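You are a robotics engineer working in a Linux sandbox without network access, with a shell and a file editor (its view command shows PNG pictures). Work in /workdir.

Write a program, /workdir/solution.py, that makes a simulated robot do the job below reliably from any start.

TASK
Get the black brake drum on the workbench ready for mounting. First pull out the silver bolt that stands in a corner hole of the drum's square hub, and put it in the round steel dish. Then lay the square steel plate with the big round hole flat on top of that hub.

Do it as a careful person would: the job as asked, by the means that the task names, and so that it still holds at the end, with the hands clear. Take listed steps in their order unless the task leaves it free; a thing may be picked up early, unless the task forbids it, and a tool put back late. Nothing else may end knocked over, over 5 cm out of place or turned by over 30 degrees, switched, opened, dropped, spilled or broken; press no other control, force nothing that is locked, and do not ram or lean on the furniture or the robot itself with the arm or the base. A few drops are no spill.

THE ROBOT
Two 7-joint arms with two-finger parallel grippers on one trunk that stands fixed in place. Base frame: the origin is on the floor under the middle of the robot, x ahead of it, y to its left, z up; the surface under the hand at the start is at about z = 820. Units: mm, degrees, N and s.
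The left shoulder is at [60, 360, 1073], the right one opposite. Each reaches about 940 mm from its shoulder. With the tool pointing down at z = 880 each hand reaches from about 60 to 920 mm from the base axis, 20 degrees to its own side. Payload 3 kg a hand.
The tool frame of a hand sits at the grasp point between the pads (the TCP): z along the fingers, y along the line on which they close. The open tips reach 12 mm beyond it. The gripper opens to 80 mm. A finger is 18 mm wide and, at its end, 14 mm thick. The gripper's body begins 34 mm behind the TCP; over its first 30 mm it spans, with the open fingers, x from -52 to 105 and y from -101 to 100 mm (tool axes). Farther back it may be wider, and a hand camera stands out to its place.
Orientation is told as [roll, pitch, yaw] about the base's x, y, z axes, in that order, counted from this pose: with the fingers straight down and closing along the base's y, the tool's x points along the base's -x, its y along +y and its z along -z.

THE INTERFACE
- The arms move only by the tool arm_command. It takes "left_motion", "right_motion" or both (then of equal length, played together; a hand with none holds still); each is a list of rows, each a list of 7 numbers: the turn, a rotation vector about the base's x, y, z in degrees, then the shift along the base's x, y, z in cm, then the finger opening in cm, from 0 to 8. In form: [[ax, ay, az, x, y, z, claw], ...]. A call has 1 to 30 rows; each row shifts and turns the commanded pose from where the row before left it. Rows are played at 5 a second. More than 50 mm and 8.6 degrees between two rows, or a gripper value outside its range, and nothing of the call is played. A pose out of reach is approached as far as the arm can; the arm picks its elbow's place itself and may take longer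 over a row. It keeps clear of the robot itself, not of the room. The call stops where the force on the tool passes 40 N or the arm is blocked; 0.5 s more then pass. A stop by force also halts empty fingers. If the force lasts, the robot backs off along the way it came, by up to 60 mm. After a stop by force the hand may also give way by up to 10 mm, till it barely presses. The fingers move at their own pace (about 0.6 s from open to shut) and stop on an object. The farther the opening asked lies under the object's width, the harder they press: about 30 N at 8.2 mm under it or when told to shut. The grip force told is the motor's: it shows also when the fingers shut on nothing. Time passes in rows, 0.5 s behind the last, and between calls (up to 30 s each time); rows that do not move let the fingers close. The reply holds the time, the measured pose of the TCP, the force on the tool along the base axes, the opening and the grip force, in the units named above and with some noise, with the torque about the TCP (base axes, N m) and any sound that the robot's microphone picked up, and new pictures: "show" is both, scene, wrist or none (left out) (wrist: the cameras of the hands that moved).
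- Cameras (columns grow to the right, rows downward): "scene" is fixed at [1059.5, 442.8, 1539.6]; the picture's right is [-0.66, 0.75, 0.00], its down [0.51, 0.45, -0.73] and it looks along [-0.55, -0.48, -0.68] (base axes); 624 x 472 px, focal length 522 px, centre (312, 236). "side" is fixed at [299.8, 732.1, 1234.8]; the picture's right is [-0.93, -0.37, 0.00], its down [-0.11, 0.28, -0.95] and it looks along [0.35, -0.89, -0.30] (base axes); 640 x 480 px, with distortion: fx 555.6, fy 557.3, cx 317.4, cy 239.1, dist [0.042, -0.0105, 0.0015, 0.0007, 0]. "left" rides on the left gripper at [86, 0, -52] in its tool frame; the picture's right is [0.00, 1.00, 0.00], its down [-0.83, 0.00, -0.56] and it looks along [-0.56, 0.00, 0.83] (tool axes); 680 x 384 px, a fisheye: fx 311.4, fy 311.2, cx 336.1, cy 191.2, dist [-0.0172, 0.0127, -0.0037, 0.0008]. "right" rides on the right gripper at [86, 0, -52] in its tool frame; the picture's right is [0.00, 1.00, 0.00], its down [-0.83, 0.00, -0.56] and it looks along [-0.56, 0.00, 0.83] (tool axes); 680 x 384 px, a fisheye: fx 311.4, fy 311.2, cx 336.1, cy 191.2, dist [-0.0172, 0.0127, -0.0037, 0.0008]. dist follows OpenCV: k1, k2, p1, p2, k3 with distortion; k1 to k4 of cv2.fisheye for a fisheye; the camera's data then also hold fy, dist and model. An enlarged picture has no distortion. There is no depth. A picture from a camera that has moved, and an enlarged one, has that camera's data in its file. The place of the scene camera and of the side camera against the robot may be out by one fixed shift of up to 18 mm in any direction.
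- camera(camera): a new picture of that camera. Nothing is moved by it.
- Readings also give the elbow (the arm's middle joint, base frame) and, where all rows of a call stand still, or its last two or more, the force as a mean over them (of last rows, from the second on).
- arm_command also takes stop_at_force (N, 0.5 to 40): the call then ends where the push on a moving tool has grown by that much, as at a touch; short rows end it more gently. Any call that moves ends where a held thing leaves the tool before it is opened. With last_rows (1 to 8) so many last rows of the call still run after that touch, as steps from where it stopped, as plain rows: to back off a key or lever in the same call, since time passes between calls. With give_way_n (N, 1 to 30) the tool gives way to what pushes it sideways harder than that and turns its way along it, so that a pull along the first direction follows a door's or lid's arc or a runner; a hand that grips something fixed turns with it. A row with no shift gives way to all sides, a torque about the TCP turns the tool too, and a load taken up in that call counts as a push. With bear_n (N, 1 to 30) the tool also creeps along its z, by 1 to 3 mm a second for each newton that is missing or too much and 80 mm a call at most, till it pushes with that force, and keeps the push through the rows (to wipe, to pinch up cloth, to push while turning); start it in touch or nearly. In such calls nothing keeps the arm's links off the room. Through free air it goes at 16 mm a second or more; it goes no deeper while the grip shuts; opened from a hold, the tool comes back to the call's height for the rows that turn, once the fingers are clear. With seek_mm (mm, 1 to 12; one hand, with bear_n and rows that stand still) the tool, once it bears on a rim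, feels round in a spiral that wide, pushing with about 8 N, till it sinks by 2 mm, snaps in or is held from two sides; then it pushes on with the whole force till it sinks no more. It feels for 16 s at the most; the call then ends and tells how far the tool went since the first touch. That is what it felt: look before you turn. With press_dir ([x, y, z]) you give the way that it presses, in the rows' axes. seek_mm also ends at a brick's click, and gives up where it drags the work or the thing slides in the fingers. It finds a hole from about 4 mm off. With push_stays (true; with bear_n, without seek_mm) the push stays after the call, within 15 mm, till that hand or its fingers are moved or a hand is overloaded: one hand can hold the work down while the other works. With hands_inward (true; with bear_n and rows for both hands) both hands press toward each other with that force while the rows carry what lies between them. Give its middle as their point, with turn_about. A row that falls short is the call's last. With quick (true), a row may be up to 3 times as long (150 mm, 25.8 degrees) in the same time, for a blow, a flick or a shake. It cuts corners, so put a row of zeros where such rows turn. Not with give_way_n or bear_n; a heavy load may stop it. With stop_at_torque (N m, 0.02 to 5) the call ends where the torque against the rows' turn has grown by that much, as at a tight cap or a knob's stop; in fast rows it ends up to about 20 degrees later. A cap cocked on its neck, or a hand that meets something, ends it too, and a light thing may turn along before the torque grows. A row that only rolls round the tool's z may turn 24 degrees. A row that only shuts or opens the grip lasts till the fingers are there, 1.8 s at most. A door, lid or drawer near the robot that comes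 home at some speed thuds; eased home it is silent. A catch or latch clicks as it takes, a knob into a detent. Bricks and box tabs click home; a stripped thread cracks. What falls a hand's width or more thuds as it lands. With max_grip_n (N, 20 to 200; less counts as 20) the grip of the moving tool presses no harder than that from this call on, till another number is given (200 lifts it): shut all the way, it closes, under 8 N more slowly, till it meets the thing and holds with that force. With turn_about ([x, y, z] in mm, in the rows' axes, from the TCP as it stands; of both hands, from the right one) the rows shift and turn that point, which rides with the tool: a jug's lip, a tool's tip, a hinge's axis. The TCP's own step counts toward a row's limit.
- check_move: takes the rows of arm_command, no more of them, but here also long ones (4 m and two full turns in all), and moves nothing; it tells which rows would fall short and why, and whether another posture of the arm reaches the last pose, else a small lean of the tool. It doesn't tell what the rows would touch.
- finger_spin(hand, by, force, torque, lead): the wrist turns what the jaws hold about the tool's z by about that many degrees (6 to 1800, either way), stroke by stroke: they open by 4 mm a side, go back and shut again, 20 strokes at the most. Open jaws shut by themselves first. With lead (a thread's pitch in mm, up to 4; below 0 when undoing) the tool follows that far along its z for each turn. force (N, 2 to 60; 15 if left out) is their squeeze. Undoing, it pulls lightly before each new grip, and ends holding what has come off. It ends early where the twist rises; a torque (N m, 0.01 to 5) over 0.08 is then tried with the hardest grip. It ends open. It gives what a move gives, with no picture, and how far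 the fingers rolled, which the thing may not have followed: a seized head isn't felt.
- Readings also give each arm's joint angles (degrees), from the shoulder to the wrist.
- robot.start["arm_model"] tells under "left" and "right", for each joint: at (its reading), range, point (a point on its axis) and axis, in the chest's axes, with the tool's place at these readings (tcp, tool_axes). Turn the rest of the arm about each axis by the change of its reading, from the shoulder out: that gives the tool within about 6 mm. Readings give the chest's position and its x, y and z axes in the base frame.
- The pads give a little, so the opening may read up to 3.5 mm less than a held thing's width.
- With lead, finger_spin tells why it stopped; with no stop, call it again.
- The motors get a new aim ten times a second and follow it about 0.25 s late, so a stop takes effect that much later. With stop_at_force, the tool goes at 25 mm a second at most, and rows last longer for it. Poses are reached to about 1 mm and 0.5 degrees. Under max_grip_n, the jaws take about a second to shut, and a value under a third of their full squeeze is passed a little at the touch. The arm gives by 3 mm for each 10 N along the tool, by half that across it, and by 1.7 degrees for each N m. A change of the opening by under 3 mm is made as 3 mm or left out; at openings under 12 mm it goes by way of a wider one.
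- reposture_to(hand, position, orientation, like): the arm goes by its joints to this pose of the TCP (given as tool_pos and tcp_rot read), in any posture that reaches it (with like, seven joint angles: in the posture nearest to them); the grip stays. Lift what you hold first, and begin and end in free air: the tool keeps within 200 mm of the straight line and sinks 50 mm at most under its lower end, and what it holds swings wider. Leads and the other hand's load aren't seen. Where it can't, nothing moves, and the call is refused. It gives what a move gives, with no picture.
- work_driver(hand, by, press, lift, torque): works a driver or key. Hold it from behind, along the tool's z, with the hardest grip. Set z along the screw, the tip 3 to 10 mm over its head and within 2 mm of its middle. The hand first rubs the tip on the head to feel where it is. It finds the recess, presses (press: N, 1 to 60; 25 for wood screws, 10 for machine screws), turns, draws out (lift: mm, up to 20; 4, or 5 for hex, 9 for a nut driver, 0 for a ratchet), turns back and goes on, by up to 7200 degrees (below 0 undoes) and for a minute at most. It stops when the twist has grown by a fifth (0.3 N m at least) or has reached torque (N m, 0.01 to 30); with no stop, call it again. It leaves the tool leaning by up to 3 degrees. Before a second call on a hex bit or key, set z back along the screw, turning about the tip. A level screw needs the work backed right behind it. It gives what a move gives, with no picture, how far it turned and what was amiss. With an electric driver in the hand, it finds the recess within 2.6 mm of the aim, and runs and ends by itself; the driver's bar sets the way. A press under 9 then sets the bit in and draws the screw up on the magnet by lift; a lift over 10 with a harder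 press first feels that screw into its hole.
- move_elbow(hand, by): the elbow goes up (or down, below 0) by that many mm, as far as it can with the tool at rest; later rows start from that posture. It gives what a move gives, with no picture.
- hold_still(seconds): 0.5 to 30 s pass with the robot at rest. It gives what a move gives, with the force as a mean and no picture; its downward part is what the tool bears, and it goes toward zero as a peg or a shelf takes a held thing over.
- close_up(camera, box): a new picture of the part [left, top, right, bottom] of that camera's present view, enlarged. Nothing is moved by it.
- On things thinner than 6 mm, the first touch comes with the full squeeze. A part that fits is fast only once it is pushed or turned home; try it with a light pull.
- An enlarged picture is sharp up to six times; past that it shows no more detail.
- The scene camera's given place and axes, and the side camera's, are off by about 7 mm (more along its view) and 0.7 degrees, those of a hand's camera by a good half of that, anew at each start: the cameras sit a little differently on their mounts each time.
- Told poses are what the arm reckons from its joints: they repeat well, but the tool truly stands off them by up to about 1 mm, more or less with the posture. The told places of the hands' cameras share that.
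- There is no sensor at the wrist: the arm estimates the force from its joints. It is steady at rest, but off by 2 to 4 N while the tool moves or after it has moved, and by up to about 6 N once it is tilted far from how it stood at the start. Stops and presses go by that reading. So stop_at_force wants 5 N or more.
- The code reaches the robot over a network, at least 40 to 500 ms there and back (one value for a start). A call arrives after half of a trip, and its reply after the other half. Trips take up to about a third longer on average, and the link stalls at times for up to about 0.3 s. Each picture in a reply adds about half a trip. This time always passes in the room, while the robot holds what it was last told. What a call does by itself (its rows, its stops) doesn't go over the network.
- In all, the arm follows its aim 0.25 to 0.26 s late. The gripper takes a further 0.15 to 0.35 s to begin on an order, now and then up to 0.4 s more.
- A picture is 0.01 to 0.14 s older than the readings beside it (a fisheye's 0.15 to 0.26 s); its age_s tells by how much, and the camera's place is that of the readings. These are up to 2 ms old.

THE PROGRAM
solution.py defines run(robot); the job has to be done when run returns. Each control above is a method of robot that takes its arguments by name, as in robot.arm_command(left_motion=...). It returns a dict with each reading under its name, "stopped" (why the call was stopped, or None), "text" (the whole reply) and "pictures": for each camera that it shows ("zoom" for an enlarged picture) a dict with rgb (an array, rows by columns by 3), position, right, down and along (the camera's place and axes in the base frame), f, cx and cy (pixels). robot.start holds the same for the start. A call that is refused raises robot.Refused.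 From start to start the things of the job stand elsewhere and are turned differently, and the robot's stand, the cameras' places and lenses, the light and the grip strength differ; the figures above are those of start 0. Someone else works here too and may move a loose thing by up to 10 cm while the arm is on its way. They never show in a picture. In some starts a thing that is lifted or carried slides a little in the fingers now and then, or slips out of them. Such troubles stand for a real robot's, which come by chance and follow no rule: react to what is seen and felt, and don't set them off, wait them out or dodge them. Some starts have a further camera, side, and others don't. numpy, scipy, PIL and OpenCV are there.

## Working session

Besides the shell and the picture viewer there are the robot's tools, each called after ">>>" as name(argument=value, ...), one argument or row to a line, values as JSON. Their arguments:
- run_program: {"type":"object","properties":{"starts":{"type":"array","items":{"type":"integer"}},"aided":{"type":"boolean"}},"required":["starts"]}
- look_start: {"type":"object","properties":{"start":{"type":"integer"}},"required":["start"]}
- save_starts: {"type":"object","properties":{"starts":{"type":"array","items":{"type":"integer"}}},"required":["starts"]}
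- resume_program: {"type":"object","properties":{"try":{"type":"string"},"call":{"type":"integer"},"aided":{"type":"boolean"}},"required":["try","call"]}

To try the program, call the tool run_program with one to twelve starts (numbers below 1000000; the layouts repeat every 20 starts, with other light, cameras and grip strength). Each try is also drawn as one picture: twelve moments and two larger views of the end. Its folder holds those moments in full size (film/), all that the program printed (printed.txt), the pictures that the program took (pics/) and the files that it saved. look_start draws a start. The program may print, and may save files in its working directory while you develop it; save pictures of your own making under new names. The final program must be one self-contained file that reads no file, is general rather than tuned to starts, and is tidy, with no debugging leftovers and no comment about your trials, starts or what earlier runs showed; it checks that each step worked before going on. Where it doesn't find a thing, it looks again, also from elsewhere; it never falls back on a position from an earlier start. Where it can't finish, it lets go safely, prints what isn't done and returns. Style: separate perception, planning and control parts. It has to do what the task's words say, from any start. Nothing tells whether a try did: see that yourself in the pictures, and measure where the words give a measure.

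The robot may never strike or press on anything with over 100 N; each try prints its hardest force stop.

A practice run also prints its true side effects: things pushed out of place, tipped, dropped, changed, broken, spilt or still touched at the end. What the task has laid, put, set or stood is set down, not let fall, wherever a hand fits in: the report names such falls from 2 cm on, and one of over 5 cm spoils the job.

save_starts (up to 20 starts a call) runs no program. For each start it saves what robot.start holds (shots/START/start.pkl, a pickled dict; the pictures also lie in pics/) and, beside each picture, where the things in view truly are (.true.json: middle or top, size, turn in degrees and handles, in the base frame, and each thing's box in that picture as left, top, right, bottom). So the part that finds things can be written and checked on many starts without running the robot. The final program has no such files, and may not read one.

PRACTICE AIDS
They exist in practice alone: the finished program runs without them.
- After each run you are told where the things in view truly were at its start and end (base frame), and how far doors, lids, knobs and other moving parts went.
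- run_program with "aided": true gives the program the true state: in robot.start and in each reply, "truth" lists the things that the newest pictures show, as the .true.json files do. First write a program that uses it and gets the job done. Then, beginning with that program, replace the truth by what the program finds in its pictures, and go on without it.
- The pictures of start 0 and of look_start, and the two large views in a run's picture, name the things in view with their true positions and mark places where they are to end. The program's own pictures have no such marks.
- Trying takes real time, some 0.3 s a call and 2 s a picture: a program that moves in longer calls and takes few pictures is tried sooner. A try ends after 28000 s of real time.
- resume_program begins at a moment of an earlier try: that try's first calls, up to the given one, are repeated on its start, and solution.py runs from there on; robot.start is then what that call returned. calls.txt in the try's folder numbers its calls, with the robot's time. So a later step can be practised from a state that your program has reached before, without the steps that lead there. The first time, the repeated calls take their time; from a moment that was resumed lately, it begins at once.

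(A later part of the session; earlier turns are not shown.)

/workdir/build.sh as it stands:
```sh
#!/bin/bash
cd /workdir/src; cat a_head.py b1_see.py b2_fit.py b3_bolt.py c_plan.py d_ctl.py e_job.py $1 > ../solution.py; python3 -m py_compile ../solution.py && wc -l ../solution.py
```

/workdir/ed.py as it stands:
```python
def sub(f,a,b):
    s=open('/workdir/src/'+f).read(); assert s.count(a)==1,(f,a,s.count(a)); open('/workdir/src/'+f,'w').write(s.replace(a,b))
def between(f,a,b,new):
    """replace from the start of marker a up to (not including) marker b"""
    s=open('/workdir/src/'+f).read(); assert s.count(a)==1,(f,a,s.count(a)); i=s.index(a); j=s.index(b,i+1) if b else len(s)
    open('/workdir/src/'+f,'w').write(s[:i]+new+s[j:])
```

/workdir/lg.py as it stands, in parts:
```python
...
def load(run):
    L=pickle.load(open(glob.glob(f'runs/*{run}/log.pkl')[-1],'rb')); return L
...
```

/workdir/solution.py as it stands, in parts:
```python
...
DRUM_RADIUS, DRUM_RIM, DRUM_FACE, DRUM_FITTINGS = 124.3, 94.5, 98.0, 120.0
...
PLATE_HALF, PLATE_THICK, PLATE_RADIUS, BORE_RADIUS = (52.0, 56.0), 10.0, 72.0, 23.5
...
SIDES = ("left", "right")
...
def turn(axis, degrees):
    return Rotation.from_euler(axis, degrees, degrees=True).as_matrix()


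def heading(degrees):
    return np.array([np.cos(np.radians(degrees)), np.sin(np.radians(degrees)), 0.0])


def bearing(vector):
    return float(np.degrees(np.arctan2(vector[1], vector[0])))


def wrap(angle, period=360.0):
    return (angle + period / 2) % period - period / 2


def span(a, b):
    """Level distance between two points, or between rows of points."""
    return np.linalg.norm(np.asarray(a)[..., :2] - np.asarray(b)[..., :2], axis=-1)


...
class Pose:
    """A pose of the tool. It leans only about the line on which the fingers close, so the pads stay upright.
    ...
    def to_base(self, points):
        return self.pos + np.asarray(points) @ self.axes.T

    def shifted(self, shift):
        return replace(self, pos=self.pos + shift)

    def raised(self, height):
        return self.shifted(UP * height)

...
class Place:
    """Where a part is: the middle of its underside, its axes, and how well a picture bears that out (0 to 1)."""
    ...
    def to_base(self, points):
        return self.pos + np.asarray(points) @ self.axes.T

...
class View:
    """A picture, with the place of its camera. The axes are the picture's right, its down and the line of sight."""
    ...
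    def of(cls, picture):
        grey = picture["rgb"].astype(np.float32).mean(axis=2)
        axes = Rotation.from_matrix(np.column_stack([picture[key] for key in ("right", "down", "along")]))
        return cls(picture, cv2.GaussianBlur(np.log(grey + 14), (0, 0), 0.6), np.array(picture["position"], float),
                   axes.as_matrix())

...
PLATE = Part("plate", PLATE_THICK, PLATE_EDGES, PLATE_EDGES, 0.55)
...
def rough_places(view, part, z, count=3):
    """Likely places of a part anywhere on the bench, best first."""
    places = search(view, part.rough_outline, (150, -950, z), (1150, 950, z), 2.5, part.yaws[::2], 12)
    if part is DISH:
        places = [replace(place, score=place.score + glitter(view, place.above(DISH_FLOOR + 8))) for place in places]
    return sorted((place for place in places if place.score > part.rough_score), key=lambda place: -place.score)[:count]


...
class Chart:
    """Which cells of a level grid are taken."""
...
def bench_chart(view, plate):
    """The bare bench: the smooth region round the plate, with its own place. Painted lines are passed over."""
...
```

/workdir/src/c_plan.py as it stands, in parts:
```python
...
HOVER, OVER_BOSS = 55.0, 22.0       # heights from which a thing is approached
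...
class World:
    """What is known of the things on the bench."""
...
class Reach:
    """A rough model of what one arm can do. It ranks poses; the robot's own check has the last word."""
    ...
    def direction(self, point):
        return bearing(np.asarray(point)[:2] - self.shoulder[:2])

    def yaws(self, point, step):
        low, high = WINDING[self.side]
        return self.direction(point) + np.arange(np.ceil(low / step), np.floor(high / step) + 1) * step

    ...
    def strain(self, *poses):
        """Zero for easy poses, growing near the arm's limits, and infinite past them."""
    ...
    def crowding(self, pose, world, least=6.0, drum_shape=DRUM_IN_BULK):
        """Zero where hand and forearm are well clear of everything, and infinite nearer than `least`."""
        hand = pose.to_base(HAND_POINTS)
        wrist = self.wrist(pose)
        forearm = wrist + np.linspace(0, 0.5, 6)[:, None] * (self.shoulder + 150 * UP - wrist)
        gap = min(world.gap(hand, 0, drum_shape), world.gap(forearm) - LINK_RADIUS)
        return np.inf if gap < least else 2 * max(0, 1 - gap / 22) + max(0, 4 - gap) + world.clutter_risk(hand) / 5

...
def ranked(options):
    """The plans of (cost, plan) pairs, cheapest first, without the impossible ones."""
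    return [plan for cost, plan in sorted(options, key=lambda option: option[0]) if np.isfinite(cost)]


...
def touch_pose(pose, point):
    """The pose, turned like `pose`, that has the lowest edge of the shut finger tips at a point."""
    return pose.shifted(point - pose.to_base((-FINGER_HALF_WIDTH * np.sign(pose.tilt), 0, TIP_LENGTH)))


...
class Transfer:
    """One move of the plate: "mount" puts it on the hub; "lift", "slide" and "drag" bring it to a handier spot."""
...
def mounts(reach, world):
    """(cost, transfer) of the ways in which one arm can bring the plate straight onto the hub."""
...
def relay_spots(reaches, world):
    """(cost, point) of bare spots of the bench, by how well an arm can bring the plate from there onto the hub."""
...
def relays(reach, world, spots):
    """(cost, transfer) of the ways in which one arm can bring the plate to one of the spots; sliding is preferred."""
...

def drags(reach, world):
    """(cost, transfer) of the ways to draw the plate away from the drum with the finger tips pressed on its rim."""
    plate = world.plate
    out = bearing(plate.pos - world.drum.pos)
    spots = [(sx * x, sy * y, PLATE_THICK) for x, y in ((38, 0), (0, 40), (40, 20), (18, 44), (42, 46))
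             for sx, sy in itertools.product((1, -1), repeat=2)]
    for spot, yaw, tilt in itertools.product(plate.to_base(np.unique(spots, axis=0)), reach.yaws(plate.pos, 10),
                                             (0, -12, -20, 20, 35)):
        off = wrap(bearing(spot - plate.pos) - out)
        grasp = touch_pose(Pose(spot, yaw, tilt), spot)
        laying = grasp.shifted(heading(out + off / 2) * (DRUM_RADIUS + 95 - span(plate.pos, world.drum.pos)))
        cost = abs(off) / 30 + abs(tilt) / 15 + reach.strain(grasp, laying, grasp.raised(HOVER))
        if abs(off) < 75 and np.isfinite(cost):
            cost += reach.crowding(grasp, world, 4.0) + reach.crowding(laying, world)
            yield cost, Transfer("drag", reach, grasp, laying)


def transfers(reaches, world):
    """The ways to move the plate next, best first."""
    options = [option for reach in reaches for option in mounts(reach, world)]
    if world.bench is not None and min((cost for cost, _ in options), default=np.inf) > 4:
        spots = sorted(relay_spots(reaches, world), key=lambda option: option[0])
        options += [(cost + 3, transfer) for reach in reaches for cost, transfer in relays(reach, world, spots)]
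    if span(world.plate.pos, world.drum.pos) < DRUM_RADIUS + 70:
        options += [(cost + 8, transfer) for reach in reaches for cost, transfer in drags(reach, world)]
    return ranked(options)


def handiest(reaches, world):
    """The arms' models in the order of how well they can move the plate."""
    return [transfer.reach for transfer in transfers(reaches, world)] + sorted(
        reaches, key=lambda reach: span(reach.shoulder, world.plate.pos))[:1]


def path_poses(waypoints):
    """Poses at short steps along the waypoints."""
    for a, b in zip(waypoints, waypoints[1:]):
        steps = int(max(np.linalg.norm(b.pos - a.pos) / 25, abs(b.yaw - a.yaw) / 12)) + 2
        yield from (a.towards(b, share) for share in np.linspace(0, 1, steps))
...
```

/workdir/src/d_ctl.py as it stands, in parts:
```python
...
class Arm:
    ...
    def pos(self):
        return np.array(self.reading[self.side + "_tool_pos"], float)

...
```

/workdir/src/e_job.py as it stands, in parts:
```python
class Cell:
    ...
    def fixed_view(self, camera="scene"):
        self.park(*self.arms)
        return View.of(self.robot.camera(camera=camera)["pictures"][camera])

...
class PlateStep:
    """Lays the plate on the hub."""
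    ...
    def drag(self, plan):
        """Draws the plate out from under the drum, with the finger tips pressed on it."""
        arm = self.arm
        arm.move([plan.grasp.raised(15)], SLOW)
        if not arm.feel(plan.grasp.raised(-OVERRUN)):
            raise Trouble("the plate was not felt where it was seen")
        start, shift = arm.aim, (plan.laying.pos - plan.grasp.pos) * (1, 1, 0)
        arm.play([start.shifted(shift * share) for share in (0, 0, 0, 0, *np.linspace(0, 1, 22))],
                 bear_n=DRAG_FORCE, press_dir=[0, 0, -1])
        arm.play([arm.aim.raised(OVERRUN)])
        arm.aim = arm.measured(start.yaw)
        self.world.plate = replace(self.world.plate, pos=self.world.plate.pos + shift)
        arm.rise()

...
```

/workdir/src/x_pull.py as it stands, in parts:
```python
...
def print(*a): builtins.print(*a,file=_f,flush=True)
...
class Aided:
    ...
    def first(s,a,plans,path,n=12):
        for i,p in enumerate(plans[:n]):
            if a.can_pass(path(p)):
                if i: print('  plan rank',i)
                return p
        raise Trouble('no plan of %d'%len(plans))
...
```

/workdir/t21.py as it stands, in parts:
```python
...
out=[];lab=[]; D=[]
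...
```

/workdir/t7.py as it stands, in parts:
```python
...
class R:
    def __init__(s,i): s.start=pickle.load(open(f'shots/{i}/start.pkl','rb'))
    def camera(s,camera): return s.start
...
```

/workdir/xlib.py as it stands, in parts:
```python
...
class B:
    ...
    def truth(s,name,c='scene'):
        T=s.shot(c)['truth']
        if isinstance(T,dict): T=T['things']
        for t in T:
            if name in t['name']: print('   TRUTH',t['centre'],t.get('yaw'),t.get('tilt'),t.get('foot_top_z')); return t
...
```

```bash
cd /workdir; python3 - <<'E'
from ed import *
between('c_plan.py','def drags(','def handiest(','''def drags(reach, world):
    """(cost, transfer) of the ways to draw the plate along with the finger tips pressed on its rim: out from under
    the drum, or nearer to an arm that cannot reach its hole."""
    plate = world.plate
    if span(plate.pos, world.drum.pos) < DRUM_RADIUS + 70:
        way, length = bearing(plate.pos - world.drum.pos), DRUM_RADIUS + 95 - span(plate.pos, world.drum.pos)
    else:
        way, length = bearing(reach.shoulder - plate.pos), span(plate.pos, reach.shoulder) - 830
    spots = [(sx * x, sy * y, PLATE_THICK) for x, y in ((38, 0), (0, 40), (44, 18), (16, 48), (42, 46))
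             for sx, sy in itertools.product((1, -1), repeat=2)]
    for spot in plate.to_base(np.unique(spots, axis=0)):
        off = wrap(bearing(spot - plate.pos) - way)
        if abs(off) > 75 or length < 20:
            continue
        shift = length * heading(way + off / 2)
        room = world.bench.room((plate.pos + shift)[None])[0] if world.bench else 0
        for yaw, tilt in itertools.product(reach.yaws(plate.pos, 10), (0, -12, -20, 20, 28, 35, 42)):
            grasp = touch_pose(Pose(spot, yaw, tilt), spot)
            laying = grasp.shifted(shift)
            cost = abs(off) / 30 + abs(tilt) / 15 + max(0, PLATE_RADIUS - room) / 15
            cost += reach.strain(grasp, laying, grasp.raised(HOVER))
            if np.isfinite(cost):
                cost += reach.crowding(grasp, world, 4.0) + reach.crowding(laying, world)
                yield cost, Transfer("drag", reach, grasp, laying)


def transfers(reaches, world):
    """The ways to move the plate next, best first."""
    options = [option for reach in reaches for option in mounts(reach, world)]
    if min((cost for cost, _ in options), default=np.inf) > 4:
        options += [(cost + 10, transfer) for reach in reaches for cost, transfer in drags(reach, world)]
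        if world.bench:
            spots = sorted(relay_spots(reaches, world), key=lambda option: option[0])
            options += [(cost + 3, transfer) for reach in reaches for cost, transfer in relays(reach, world, spots)]
    return ranked(options)


''')
sub('e_job.py','''"""Draws the plate out from under the drum, with the finger tips pressed on it."""''','''"""Draws the plate along the bench, with the finger tips pressed on it."""''')
E
cat > t33.py <<'E'
exec(open('solution.py').read()); import pickle,time,tab
for i in (19,8,15,4,14,18,3):
  s=pickle.load(open(f'shots/{i}/start.pkl','rb')); v=View.of(s['pictures']['scene'])
  T={k:[t for t in tab.truth(i) if k in t['name']][0] for k in('plate','drum','dish')}
  P={k:Place(np.array([*t['centre'][:2],820.]),turn('z',t['yaw'])) for k,t in T.items()}
  W=World(P['drum'],P['dish'],P['plate']); pl=rough_places(v,PLATE,820)[0]; c=bench_chart(v,pl); c=Chart(c.grid+P['plate'].pos-pl.pos,c.taken)
  R=[Reach(x,s) for x in SIDES]; out=[]
  for d in (0,20,40,60,80,100):
    p=P['plate'].pos+d*heading(R[0].direction(P['plate'].pos)); W.plate=replace(P['plate'],pos=p)
    W.bench=Chart(c.grid,c.taken&(span(c.grid,p)>84)); t=transfers(R,W)
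    out.append('%d:%s'%(span(p,R[0].shoulder),'%s%d'%(t[0].kind,t[0].grasp.tilt) if t else '-'))
  print(i,*out)
E
./build.sh; python3 t33.py; grep -n "" runs/028_start79/calls.txt | sed -n '84,100p' | cut -d: -f2 | paste - - - -
```

```text
1798 ../solution.py
19 869:slide24 889:slide35 909:drag28 929:drag35 949:drag42 969:-
8 875:drag20 895:drag28 915:drag35 935:drag35 955:drag42 975:-
15 858:slide24 878:slide30 898:drag28 918:drag35 938:drag42 958:-
4 839:mount-15 859:slide24 879:slide30 899:drag28 919:drag35 939:drag35
14 809:mount8 829:mount15 849:slide24 869:slide30 889:slide35 909:drag35
18 783:lift0 803:lift-10 823:lift-10 843:lift18 863:drag-12 883:drag20
3 832:mount-15 852:lift18 872:drag20 892:drag20 912:drag28 932:drag35
84 146.4 s arm_command	85 147.4 s arm_command	86 147.4 s camera	87 150.5 s arm_command
88 150.6 s check_move	89 155.2 s arm_command	90 159.7 s arm_command	91 159.8 s camera
92 162.4 s arm_command	93 162.6 s check_move	94 167.6 s arm_command	95 167.7 s camera
96 168.1 s check_move	97 171.1 s arm_command	98 171.2 s camera	99 172.9 s arm_command
100 174.9 s arm_command			
```

```bash
cd /workdir; cat > src/x_dev2.py <<'E'

_choose = PlateStep.choose
def _c(self):
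    p = _choose(self); print(p.kind, self.arm.side, round(p.grasp.tilt), self.world.plate.pos.round()); return p
PlateStep.choose = _c
E
./build.sh "x_dev2.py x_resume.py x_dev.py"
```

```text
1840 ../solution.py
```

>>> resume_program(
  try="028_start79",
  call=89,
  aided=true,
)

```text
start 79: the program ran to its end; ended at 301 s after 82 calls; force stops 1, the hardest at 40 N; side effects: none; picture: runs/029_start79/film.png
truly, at the start (base frame, mm): silver flange bolt middle [672.0, -53.0, 939.0], turned -135.0 degrees; steel parts dish middle [429.0, -114.0, 841.0], turned 108.0 degrees; steel setting plate middle [929.0, 341.0, 825.0], turned -153.0 degrees; right brake drum middle [721.0, -56.0, 888.0], turned -135.0 degrees; nut middle [454.0, -134.0, 838.0], turned 113.0 degrees; nut middle [449.0, -89.0, 838.0], turned 143.0 degrees; nut middle [418.0, -116.0, 838.0], turned 173.0 degrees; washer middle [408.0, -147.0, 835.0], turned 103.0 degrees; washer middle [397.0, -90.0, 835.0], turned 103.0 degrees; crumpled paper ball middle [671.0, -461.0, 846.0], turned -135.0 degrees
truly, at the end (base frame, mm): silver flange bolt middle [435.0, -69.0, 842.0], turned 88.0 degrees; steel parts dish middle [429.0, -113.0, 841.0], turned 107.0 degrees; steel setting plate middle [723.0, -57.0, 947.0], turned -132.0 degrees; right brake drum middle [721.0, -56.0, 888.0], turned -135.0 degrees
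[23 193s] drag left 28 [967 404 820.]
[51 249s] mount left 15 [899 399 820.]
```

```bash
cd /workdir; python3 lg.py 029_start79 20 72 | grep -v "check ok" | cut -c1-190 | sed 's/silver=([^)]*) //; s/drum=.*//; s/the force on the tool changed.*/touch/'
```

```text
20 189s l 16 F [679.0, 387.8, 909.3] [0, 28, -178] f [0, 0, -1] w 0.0 
21 192s l 9 F [922.5, 398.4, 908.8] [0, 28, -177] f [1, 0, -2] w 0.0 
22 193s l 1 F [922.7, 399.3, 899.6] [0, 28, -177] f [1, -1, -1] w 0.0 
23 CAM left plate=([967,402,825],-152,0) 
24 195s l 6 F [921.4, 399.8, 859.4] [0, 28, -177] f [-1, -1, -1] w 0.0 
25 198s l 14 F6.0 [921.5, 399.6, 845.5] [0, 28, -177] f [1, 0, -2] w 0.0 stopped in row 12 (left hand): touch
26 199s l 7 F6.0 [921.5, 399.6, 845.5] [0, 28, -177] f [0, 0, -2] w 0.0 stopped in row 4 (left hand): touch
27 205s l 26 F [847.9, 393.8, 845.2] [0, 29, -177] f [8, 2, 16] w 0.0 
28 206s l 1 F [844.0, 393.3, 845.1] [0, 28, -177] f [2, 0, 2] w 0.0 
29 208s l 7 F [843.7, 393.2, 898.6] [0, 28, -177] f [1, 0, -1] w 0.0 
31 208s l 1 F [843.7, 393.4, 908.3] [0, 28, -177] f [1, -1, -2] w 0.0 
32 213s l 20 F [592.4, 442.2, 1064.7] [0, 14, -76] f [1, 1, -1] w 0.0 
33 218s l 20 F [340.9, 491.9, 1221.9] [0, 0, 25] f [0, -1, -2] w 0.0 
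34 CAM scene plate=([899,399,825],-152,0) 
35 220s l 1 F [341.5, 491.3, 1221.8] [0, 0, 25] f [0, 0, -2] w 80.1 
37 225s l 23 F [669.1, -86.3, 1050.4] [0, 0, 21] f [0, 1, -1] w 80.1 
38 CAM left plate=([899,399,825],-152,0) 
40 231s l 21 F [721.6, -14.8, 1050.8] [0, 0, -87] f [-1, 0, -2] w 80.1 
41 CAM left plate=([899,399,825],-152,0) 
43 235s l 17 F [850.0, 396.2, 938.4] [0, -12, 3] f [1, 0, 0] w 80.1 
44 CAM left plate=([899,399,825],-152,0) 
45 237s l 1 F [850.0, 395.7, 938.6] [0, -12, 2] f [1, 0, -1] w 0.0 
47 241s l 18 F [764.7, 392.8, 924.5] [0, 2, -88] f [0, 0, 0] w 0.0 
48 246s l 18 F [679.8, 389.0, 909.5] [0, 15, -177] f [-1, 0, -2] w 0.0 
49 248s l 8 F [896.5, 399.5, 910.0] [0, 15, -177] f [0, 1, -4] w 0.0 
50 249s l 1 F [896.4, 399.8, 890.2] [0, 15, -177] f [0, 0, -1] w 0.0 
51 CAM left plate=([899,399,825],-152,0) 
52 251s l 4 F [896.3, 399.5, 859.5] [0, 15, -177] f [0, 0, -2] w 0.0 
53 255s l 20 F6.0 [896.4, 399.5, 834.3] [0, 15, -177] f [0, 0, 0] w 0.0 stopped in row 16 (left hand): touch
54 256s l 7 F6.0 [896.3, 399.4, 834.3] [0, 15, -177] f [0, 0, 0] w 0.0 stopped in row 4 (left hand): touch
55 CAM left plate=([899,399,825],-152,0) 
56 257s l 1 F [896.6, 399.8, 835.3] [0, 15, -177] f [0, -1, 0] w 0.0 
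57 262s l 1 F [897.1, 399.7, 835.2] [0, 15, -177] f [0, 1, 0] w 29.5 
58 264s l 7 F [897.1, 400.2, 887.6] [0, 15, -177] f [-2, 0, -9] w 29.5 
59 CAM left plate=([900,400,877],-157,0) 
61 266s l 6 F [896.7, 400.2, 987.3] [0, 15, -177] f [0, 1, -8] w 29.5 
62 270s l 15 F [809.0, 171.2, 990.7] [0, 15, -166] f [0, 2, -9] w 29.5 
63 274s l 15 F [721.0, -57.4, 992.4] [0, 15, -156] f [0, 1, -7] w 29.5 
64 CAM left plate=([723,-56,982],-135,1) 
65 275s l 2 F [719.9, -58.0, 977.0] [0, 15, -156] f [-1, 0, -8] w 29.5 
66 276s l 1 F [720.5, -57.2, 979.1] [0, 15, -156] f [0, 0, -8] w 29.5 
67 276s l 1 F [719.9, -57.1, 979.8] [0, 15, -156] f [0, 0, -8] w 29.5 
68 279s l 13 F8.0 [719.6, -57.2, 971.2] [0, 15, -156] f [-1, 1, -1] w 29.5 stopped in row 9 (left hand): touch
69 280s l 8 F8.0 [719.6, -57.2, 971.2] [0, 15, -156] f [0, 1, 0] w 29.5 stopped in row 5 (left hand): touch
70 CAM left plate=([722,-56,961],-135,1) 
71 281s l 1 F [719.6, -57.2, 971.2] [0, 15, -156] f [0, 0, -2] w 29.3 
```

```bash
cd /workdir && ./build.sh && wc -l solution.py && awk 'length>120' solution.py && grep -n "print(" solution.py && python3 -c "import ast;ast.parse(open('solution.py').read());print('ok')" && grep -n "open(\|truth\|pickle\|import " solution.py
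```

```text
1798 ../solution.py
1798 solution.py
1784:            print(f"Trouble: {trouble}.")
1794:        print(f"Not done: {step.goal}.")
1798:        print(f"The hands are not parked: {trouble}.")
ok
7:import itertools
8:from dataclasses import dataclass, field, replace
9:from functools import cached_property, lru_cache
11:import cv2
12:import numpy as np
13:from scipy import fft, ndimage
14:from scipy.linalg import block_diag
15:from scipy.optimize import least_squares
16:from scipy.spatial.transform import Rotation
```

>>> run_program(
  starts=[80,81,82,83,86,88,99,87,89,90],
)

```text
start 80: the program ran to its end; ended at 244 s after 136 calls; force stops 1, the hardest at 40 N; side effects: none; picture: runs/030_start80/film.png
truly, at the start (base frame, mm): silver flange bolt middle [743.0, 17.0, 939.0], turned -135.0 degrees; steel parts dish middle [587.0, -179.0, 841.0], turned -91.0 degrees; steel setting plate middle [706.0, 215.0, 825.0], turned -34.0 degrees; right brake drum middle [792.0, 14.0, 888.0], turned -135.0 degrees; nut middle [570.0, -153.0, 838.0], turned -86.0 degrees; nut middle [560.0, -197.0, 838.0], turned -56.0 degrees; nut middle [599.0, -181.0, 838.0], turned -26.0 degrees; washer middle [618.0, -154.0, 835.0], turned -96.0 degrees; washer middle [610.0, -212.0, 835.0], turned -96.0 degrees
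truly, at the end (base frame, mm): silver flange bolt middle [560.0, -180.0, 842.0], turned 81.0 degrees; steel parts dish middle [587.0, -180.0, 841.0], turned -91.0 degrees; steel setting plate middle [792.0, 15.0, 947.0], turned -137.0 degrees; right brake drum middle [792.0, 14.0, 888.0], turned -135.0 degrees
Trouble: the plate has moved.

start 81: the program ran to its end; ended at 256 s after 154 calls; force stops 0; side effects: none; picture: runs/030_start81/film.png
truly, at the start (base frame, mm): silver flange bolt middle [750.0, -295.0, 939.0], turned 159.0 degrees; steel parts dish middle [438.0, -69.0, 841.0], turned 86.0 degrees; steel setting plate middle [696.0, 173.0, 825.0], turned -58.0 degrees; right brake drum middle [767.0, -341.0, 888.0], turned 159.0 degrees; nut middle [466.0, -53.0, 838.0], turned 121.0 degrees; washer middle [417.0, -36.0, 835.0], turned 81.0 degrees; nut middle [427.0, -67.0, 838.0], turned 151.0 degrees; nut middle [454.0, -97.0, 838.0], turned 91.0 degrees; washer middle [406.0, -93.0, 835.0], turned 81.0 degrees
truly, at the end (base frame, mm): silver flange bolt middle [478.0, -104.0, 842.0], turned -48.0 degrees; steel parts dish middle [438.0, -69.0, 841.0], turned 86.0 degrees; steel setting plate middle [768.0, -341.0, 947.0], turned -21.0 degrees; right brake drum middle [767.0, -341.0, 888.0], turned 159.0 degrees
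Trouble: the fingers did not get into the plate's hole.

start 82: the program ran to its end; ended at 165 s after 114 calls; force stops 0; side effects: none; picture: runs/030_start82/film.png
truly, at the start (base frame, mm): silver flange bolt middle [708.0, -89.0, 939.0], turned -135.0 degrees; steel parts dish middle [504.0, -182.0, 841.0], turned -162.0 degrees; steel setting plate middle [663.0, 197.0, 825.0], turned 66.0 degrees; right brake drum middle [757.0, -92.0, 888.0], turned -135.0 degrees; washer middle [481.0, -214.0, 835.0], turned -167.0 degrees; nut middle [507.0, -193.0, 838.0], turned -97.0 degrees; washer middle [538.0, -203.0, 835.0], turned -167.0 degrees; nut middle [479.0, -162.0, 838.0], turned -127.0 degrees; nut middle [524.0, -157.0, 838.0], turned -157.0 degrees; crumpled paper ball middle [706.0, -497.0, 846.0], turned -135.0 degrees
truly, at the end (base frame, mm): silver flange bolt middle [501.0, -229.0, 842.0], turned -80.0 degrees; steel parts dish middle [504.0, -182.0, 841.0], turned -162.0 degrees; steel setting plate middle [757.0, -94.0, 947.0], turned 48.0 degrees; right brake drum middle [757.0, -92.0, 888.0], turned -135.0 degrees

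start 83: the program ran to its end; ended at 301 s after 158 calls; force stops 1, the hardest at 40 N; side effects: none; picture: runs/030_start83/film.png
truly, at the start (base frame, mm): silver flange bolt middle [725.0, 98.0, 939.0], turned 41.0 degrees; steel parts dish middle [610.0, -292.0, 841.0], turned 102.0 degrees; steel setting plate middle [892.0, 365.0, 825.0], turned -91.0 degrees; right brake drum middle [676.0, 105.0, 888.0], turned 41.0 degrees; nut middle [633.0, -269.0, 838.0], turned 137.0 degrees; nut middle [598.0, -293.0, 838.0], turned 167.0 degrees; washer middle [581.0, -265.0, 835.0], turned 97.0 degrees; nut middle [633.0, -315.0, 838.0], turned 107.0 degrees; washer middle [586.0, -323.0, 835.0], turned 97.0 degrees; crumpled paper ball middle [742.0, -461.0, 846.0], turned -135.0 degrees
truly, at the end (base frame, mm): silver flange bolt middle [620.0, -252.0, 842.0], turned 121.0 degrees; steel parts dish middle [610.0, -292.0, 841.0], turned 102.0 degrees; steel setting plate middle [677.0, 104.0, 947.0], turned -139.0 degrees; right brake drum middle [676.0, 104.0, 888.0], turned 41.0 degrees
Trouble: the plate has moved.

start 86: the program ran to its end; ended at 170 s after 114 calls; force stops 1, the hardest at 40 N; side effects: none; picture: runs/030_start86/film.png
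truly, at the start (base frame, mm): silver flange bolt middle [669.0, 321.0, 939.0], turned 1.0 degrees; steel parts dish middle [552.0, 111.0, 841.0], turned -149.0 degrees; steel setting plate middle [367.0, 502.0, 825.0], turned 23.0 degrees; right brake drum middle [636.0, 357.0, 888.0], turned 1.0 degrees; washer middle [537.0, 74.0, 835.0], turned -154.0 degrees; nut middle [523.0, 124.0, 838.0], turned -114.0 degrees; nut middle [557.0, 100.0, 838.0], turned -84.0 degrees; nut middle [566.0, 140.0, 838.0], turned -144.0 degrees; washer middle [590.0, 98.0, 835.0], turned -154.0 degrees
truly, at the end (base frame, mm): silver flange bolt middle [530.0, 92.0, 842.0], turned -131.0 degrees; steel parts dish middle [552.0, 111.0, 841.0], turned -149.0 degrees; steel setting plate middle [637.0, 356.0, 947.0], turned 1.0 degrees; right brake drum middle [636.0, 357.0, 888.0], turned 1.0 degrees

start 88: the program ran to its end; ended at 281 s after 167 calls; force stops 0; side effects: none; picture: runs/030_start88/film.png
truly, at the start (base frame, mm): silver flange bolt middle [794.0, -101.0, 939.0], turned -46.0 degrees; steel parts dish middle [482.0, -92.0, 841.0], turned 175.0 degrees; steel setting plate middle [928.0, 474.0, 825.0], turned -143.0 degrees; right brake drum middle [798.0, -52.0, 888.0], turned -45.0 degrees; crumpled paper ball middle [706.0, -426.0, 846.0], turned -135.0 degrees; washer middle [505.0, -124.0, 835.0], turned 170.0 degrees; nut middle [480.0, -104.0, 838.0], turned -120.0 degrees; nut middle [510.0, -76.0, 838.0], turned -180.0 degrees; washer middle [448.0, -112.0, 835.0], turned 170.0 degrees; nut middle [467.0, -64.0, 838.0], turned -150.0 degrees
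truly, at the end (base frame, mm): silver flange bolt middle [511.0, -103.0, 842.0], turned -8.0 degrees; steel parts dish middle [482.0, -92.0, 841.0], turned 175.0 degrees; steel setting plate middle [799.0, -52.0, 947.0], turned 139.0 degrees; right brake drum middle [798.0, -52.0, 888.0], turned -45.0 degrees

start 99: the program ran to its end; ended at 251 s after 144 calls; force stops 0; side effects: none; picture: runs/030_start99/film.png
truly, at the start (base frame, mm): silver flange bolt middle [672.0, -53.0, 939.0], turned -135.0 degrees; steel parts dish middle [429.0, -114.0, 841.0], turned 108.0 degrees; steel setting plate middle [929.0, 341.0, 825.0], turned -153.0 degrees; right brake drum middle [721.0, -56.0, 888.0], turned -135.0 degrees; nut middle [454.0, -134.0, 838.0], turned 113.0 degrees; washer middle [408.0, -147.0, 835.0], turned 103.0 degrees; nut middle [418.0, -116.0, 838.0], turned 173.0 degrees; nut middle [449.0, -89.0, 838.0], turned 143.0 degrees; washer middle [397.0, -90.0, 835.0], turned 103.0 degrees
truly, at the end (base frame, mm): silver flange bolt middle [457.0, -110.0, 842.0], turned -78.0 degrees; steel parts dish middle [429.0, -114.0, 841.0], turned 108.0 degrees; steel setting plate middle [721.0, -58.0, 947.0], turned -138.0 degrees; right brake drum middle [721.0, -56.0, 888.0], turned -135.0 degrees

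start 87: the program ran to its end; ended at 177 s after 114 calls; force stops 0; side effects: none; picture: runs/030_start87/film.png
truly, at the start (base frame, mm): silver flange bolt middle [773.0, -121.0, 939.0], turned 134.0 degrees; steel parts dish middle [406.0, -182.0, 841.0], turned 83.0 degrees; steel setting plate middle [632.0, 107.0, 825.0], turned 38.0 degrees; right brake drum middle [770.0, -170.0, 888.0], turned 135.0 degrees; nut middle [420.0, -211.0, 838.0], turned 88.0 degrees; nut middle [435.0, -168.0, 838.0], turned 118.0 degrees; nut middle [394.0, -180.0, 838.0], turned 148.0 degrees; washer middle [373.0, -204.0, 835.0], turned 78.0 degrees; washer middle [387.0, -148.0, 835.0], turned 78.0 degrees
truly, at the end (base frame, mm): silver flange bolt middle [428.0, -183.0, 842.0], turned 96.0 degrees; steel parts dish middle [406.0, -182.0, 841.0], turned 83.0 degrees; steel setting plate middle [771.0, -170.0, 947.0], turned -45.0 degrees; right brake drum middle [770.0, -170.0, 888.0], turned 135.0 degrees

start 89: the program ran to its end; ended at 202 s after 113 calls; force stops 0; side effects: none; picture: runs/030_start89/film.png
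truly, at the start (base frame, mm): silver flange bolt middle [662.0, -101.0, 939.0], turned -152.0 degrees; steel parts dish middle [357.0, -103.0, 841.0], turned -92.0 degrees; steel setting plate middle [336.0, 136.0, 825.0], turned 94.0 degrees; right brake drum middle [708.0, -118.0, 888.0], turned -152.0 degrees; washer middle [379.0, -136.0, 835.0], turned -97.0 degrees; nut middle [369.0, -104.0, 838.0], turned -27.0 degrees; washer middle [388.0, -79.0, 835.0], turned -97.0 degrees; nut middle [330.0, -120.0, 838.0], turned -57.0 degrees; nut middle [340.0, -76.0, 838.0], turned -87.0 degrees; sponge middle [560.0, 180.0, 836.0]; crumpled paper ball middle [801.0, -352.0, 846.0], turned -90.0 degrees
truly, at the end (base frame, mm): silver flange bolt middle [330.0, -101.0, 842.0], turned 10.0 degrees; steel parts dish middle [357.0, -103.0, 841.0], turned -92.0 degrees; steel setting plate middle [708.0, -118.0, 947.0], turned 32.0 degrees; right brake drum middle [708.0, -118.0, 888.0], turned -152.0 degrees

start 90: the program ran to its end; ended at 377 s after 261 calls; force stops 1, the hardest at 40 N; side effects: none; picture: runs/030_start90/film.png
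truly, at the start (base frame, mm): silver flange bolt middle [465.0, 419.0, 939.0], turned 79.0 degrees; steel parts dish middle [315.0, 85.0, 841.0], turned -8.0 degrees; steel setting plate middle [321.0, 652.0, 825.0], turned 61.0 degrees; right brake drum middle [422.0, 394.0, 888.0], turned 79.0 degrees; washer middle [350.0, 103.0, 835.0], turned -13.0 degrees; nut middle [329.0, 56.0, 838.0], turned 27.0 degrees; nut middle [318.0, 97.0, 838.0], turned 57.0 degrees; washer middle [294.0, 119.0, 835.0], turned -13.0 degrees; nut middle [286.0, 71.0, 838.0], turned -3.0 degrees; sponge middle [560.0, 630.0, 836.0]
truly, at the end (base frame, mm): silver flange bolt middle [341.0, 79.0, 842.0], turned 81.0 degrees; steel parts dish middle [315.0, 85.0, 841.0], turned -8.0 degrees; steel setting plate middle [423.0, 394.0, 947.0], turned 81.0 degrees; right brake drum middle [423.0, 394.0, 888.0], turned 79.0 degrees
Trouble: the drum has moved.
Trouble: the drum has moved.
Trouble: the drum has moved.
Trouble: the drum has moved.
Trouble: the drum has moved.
```

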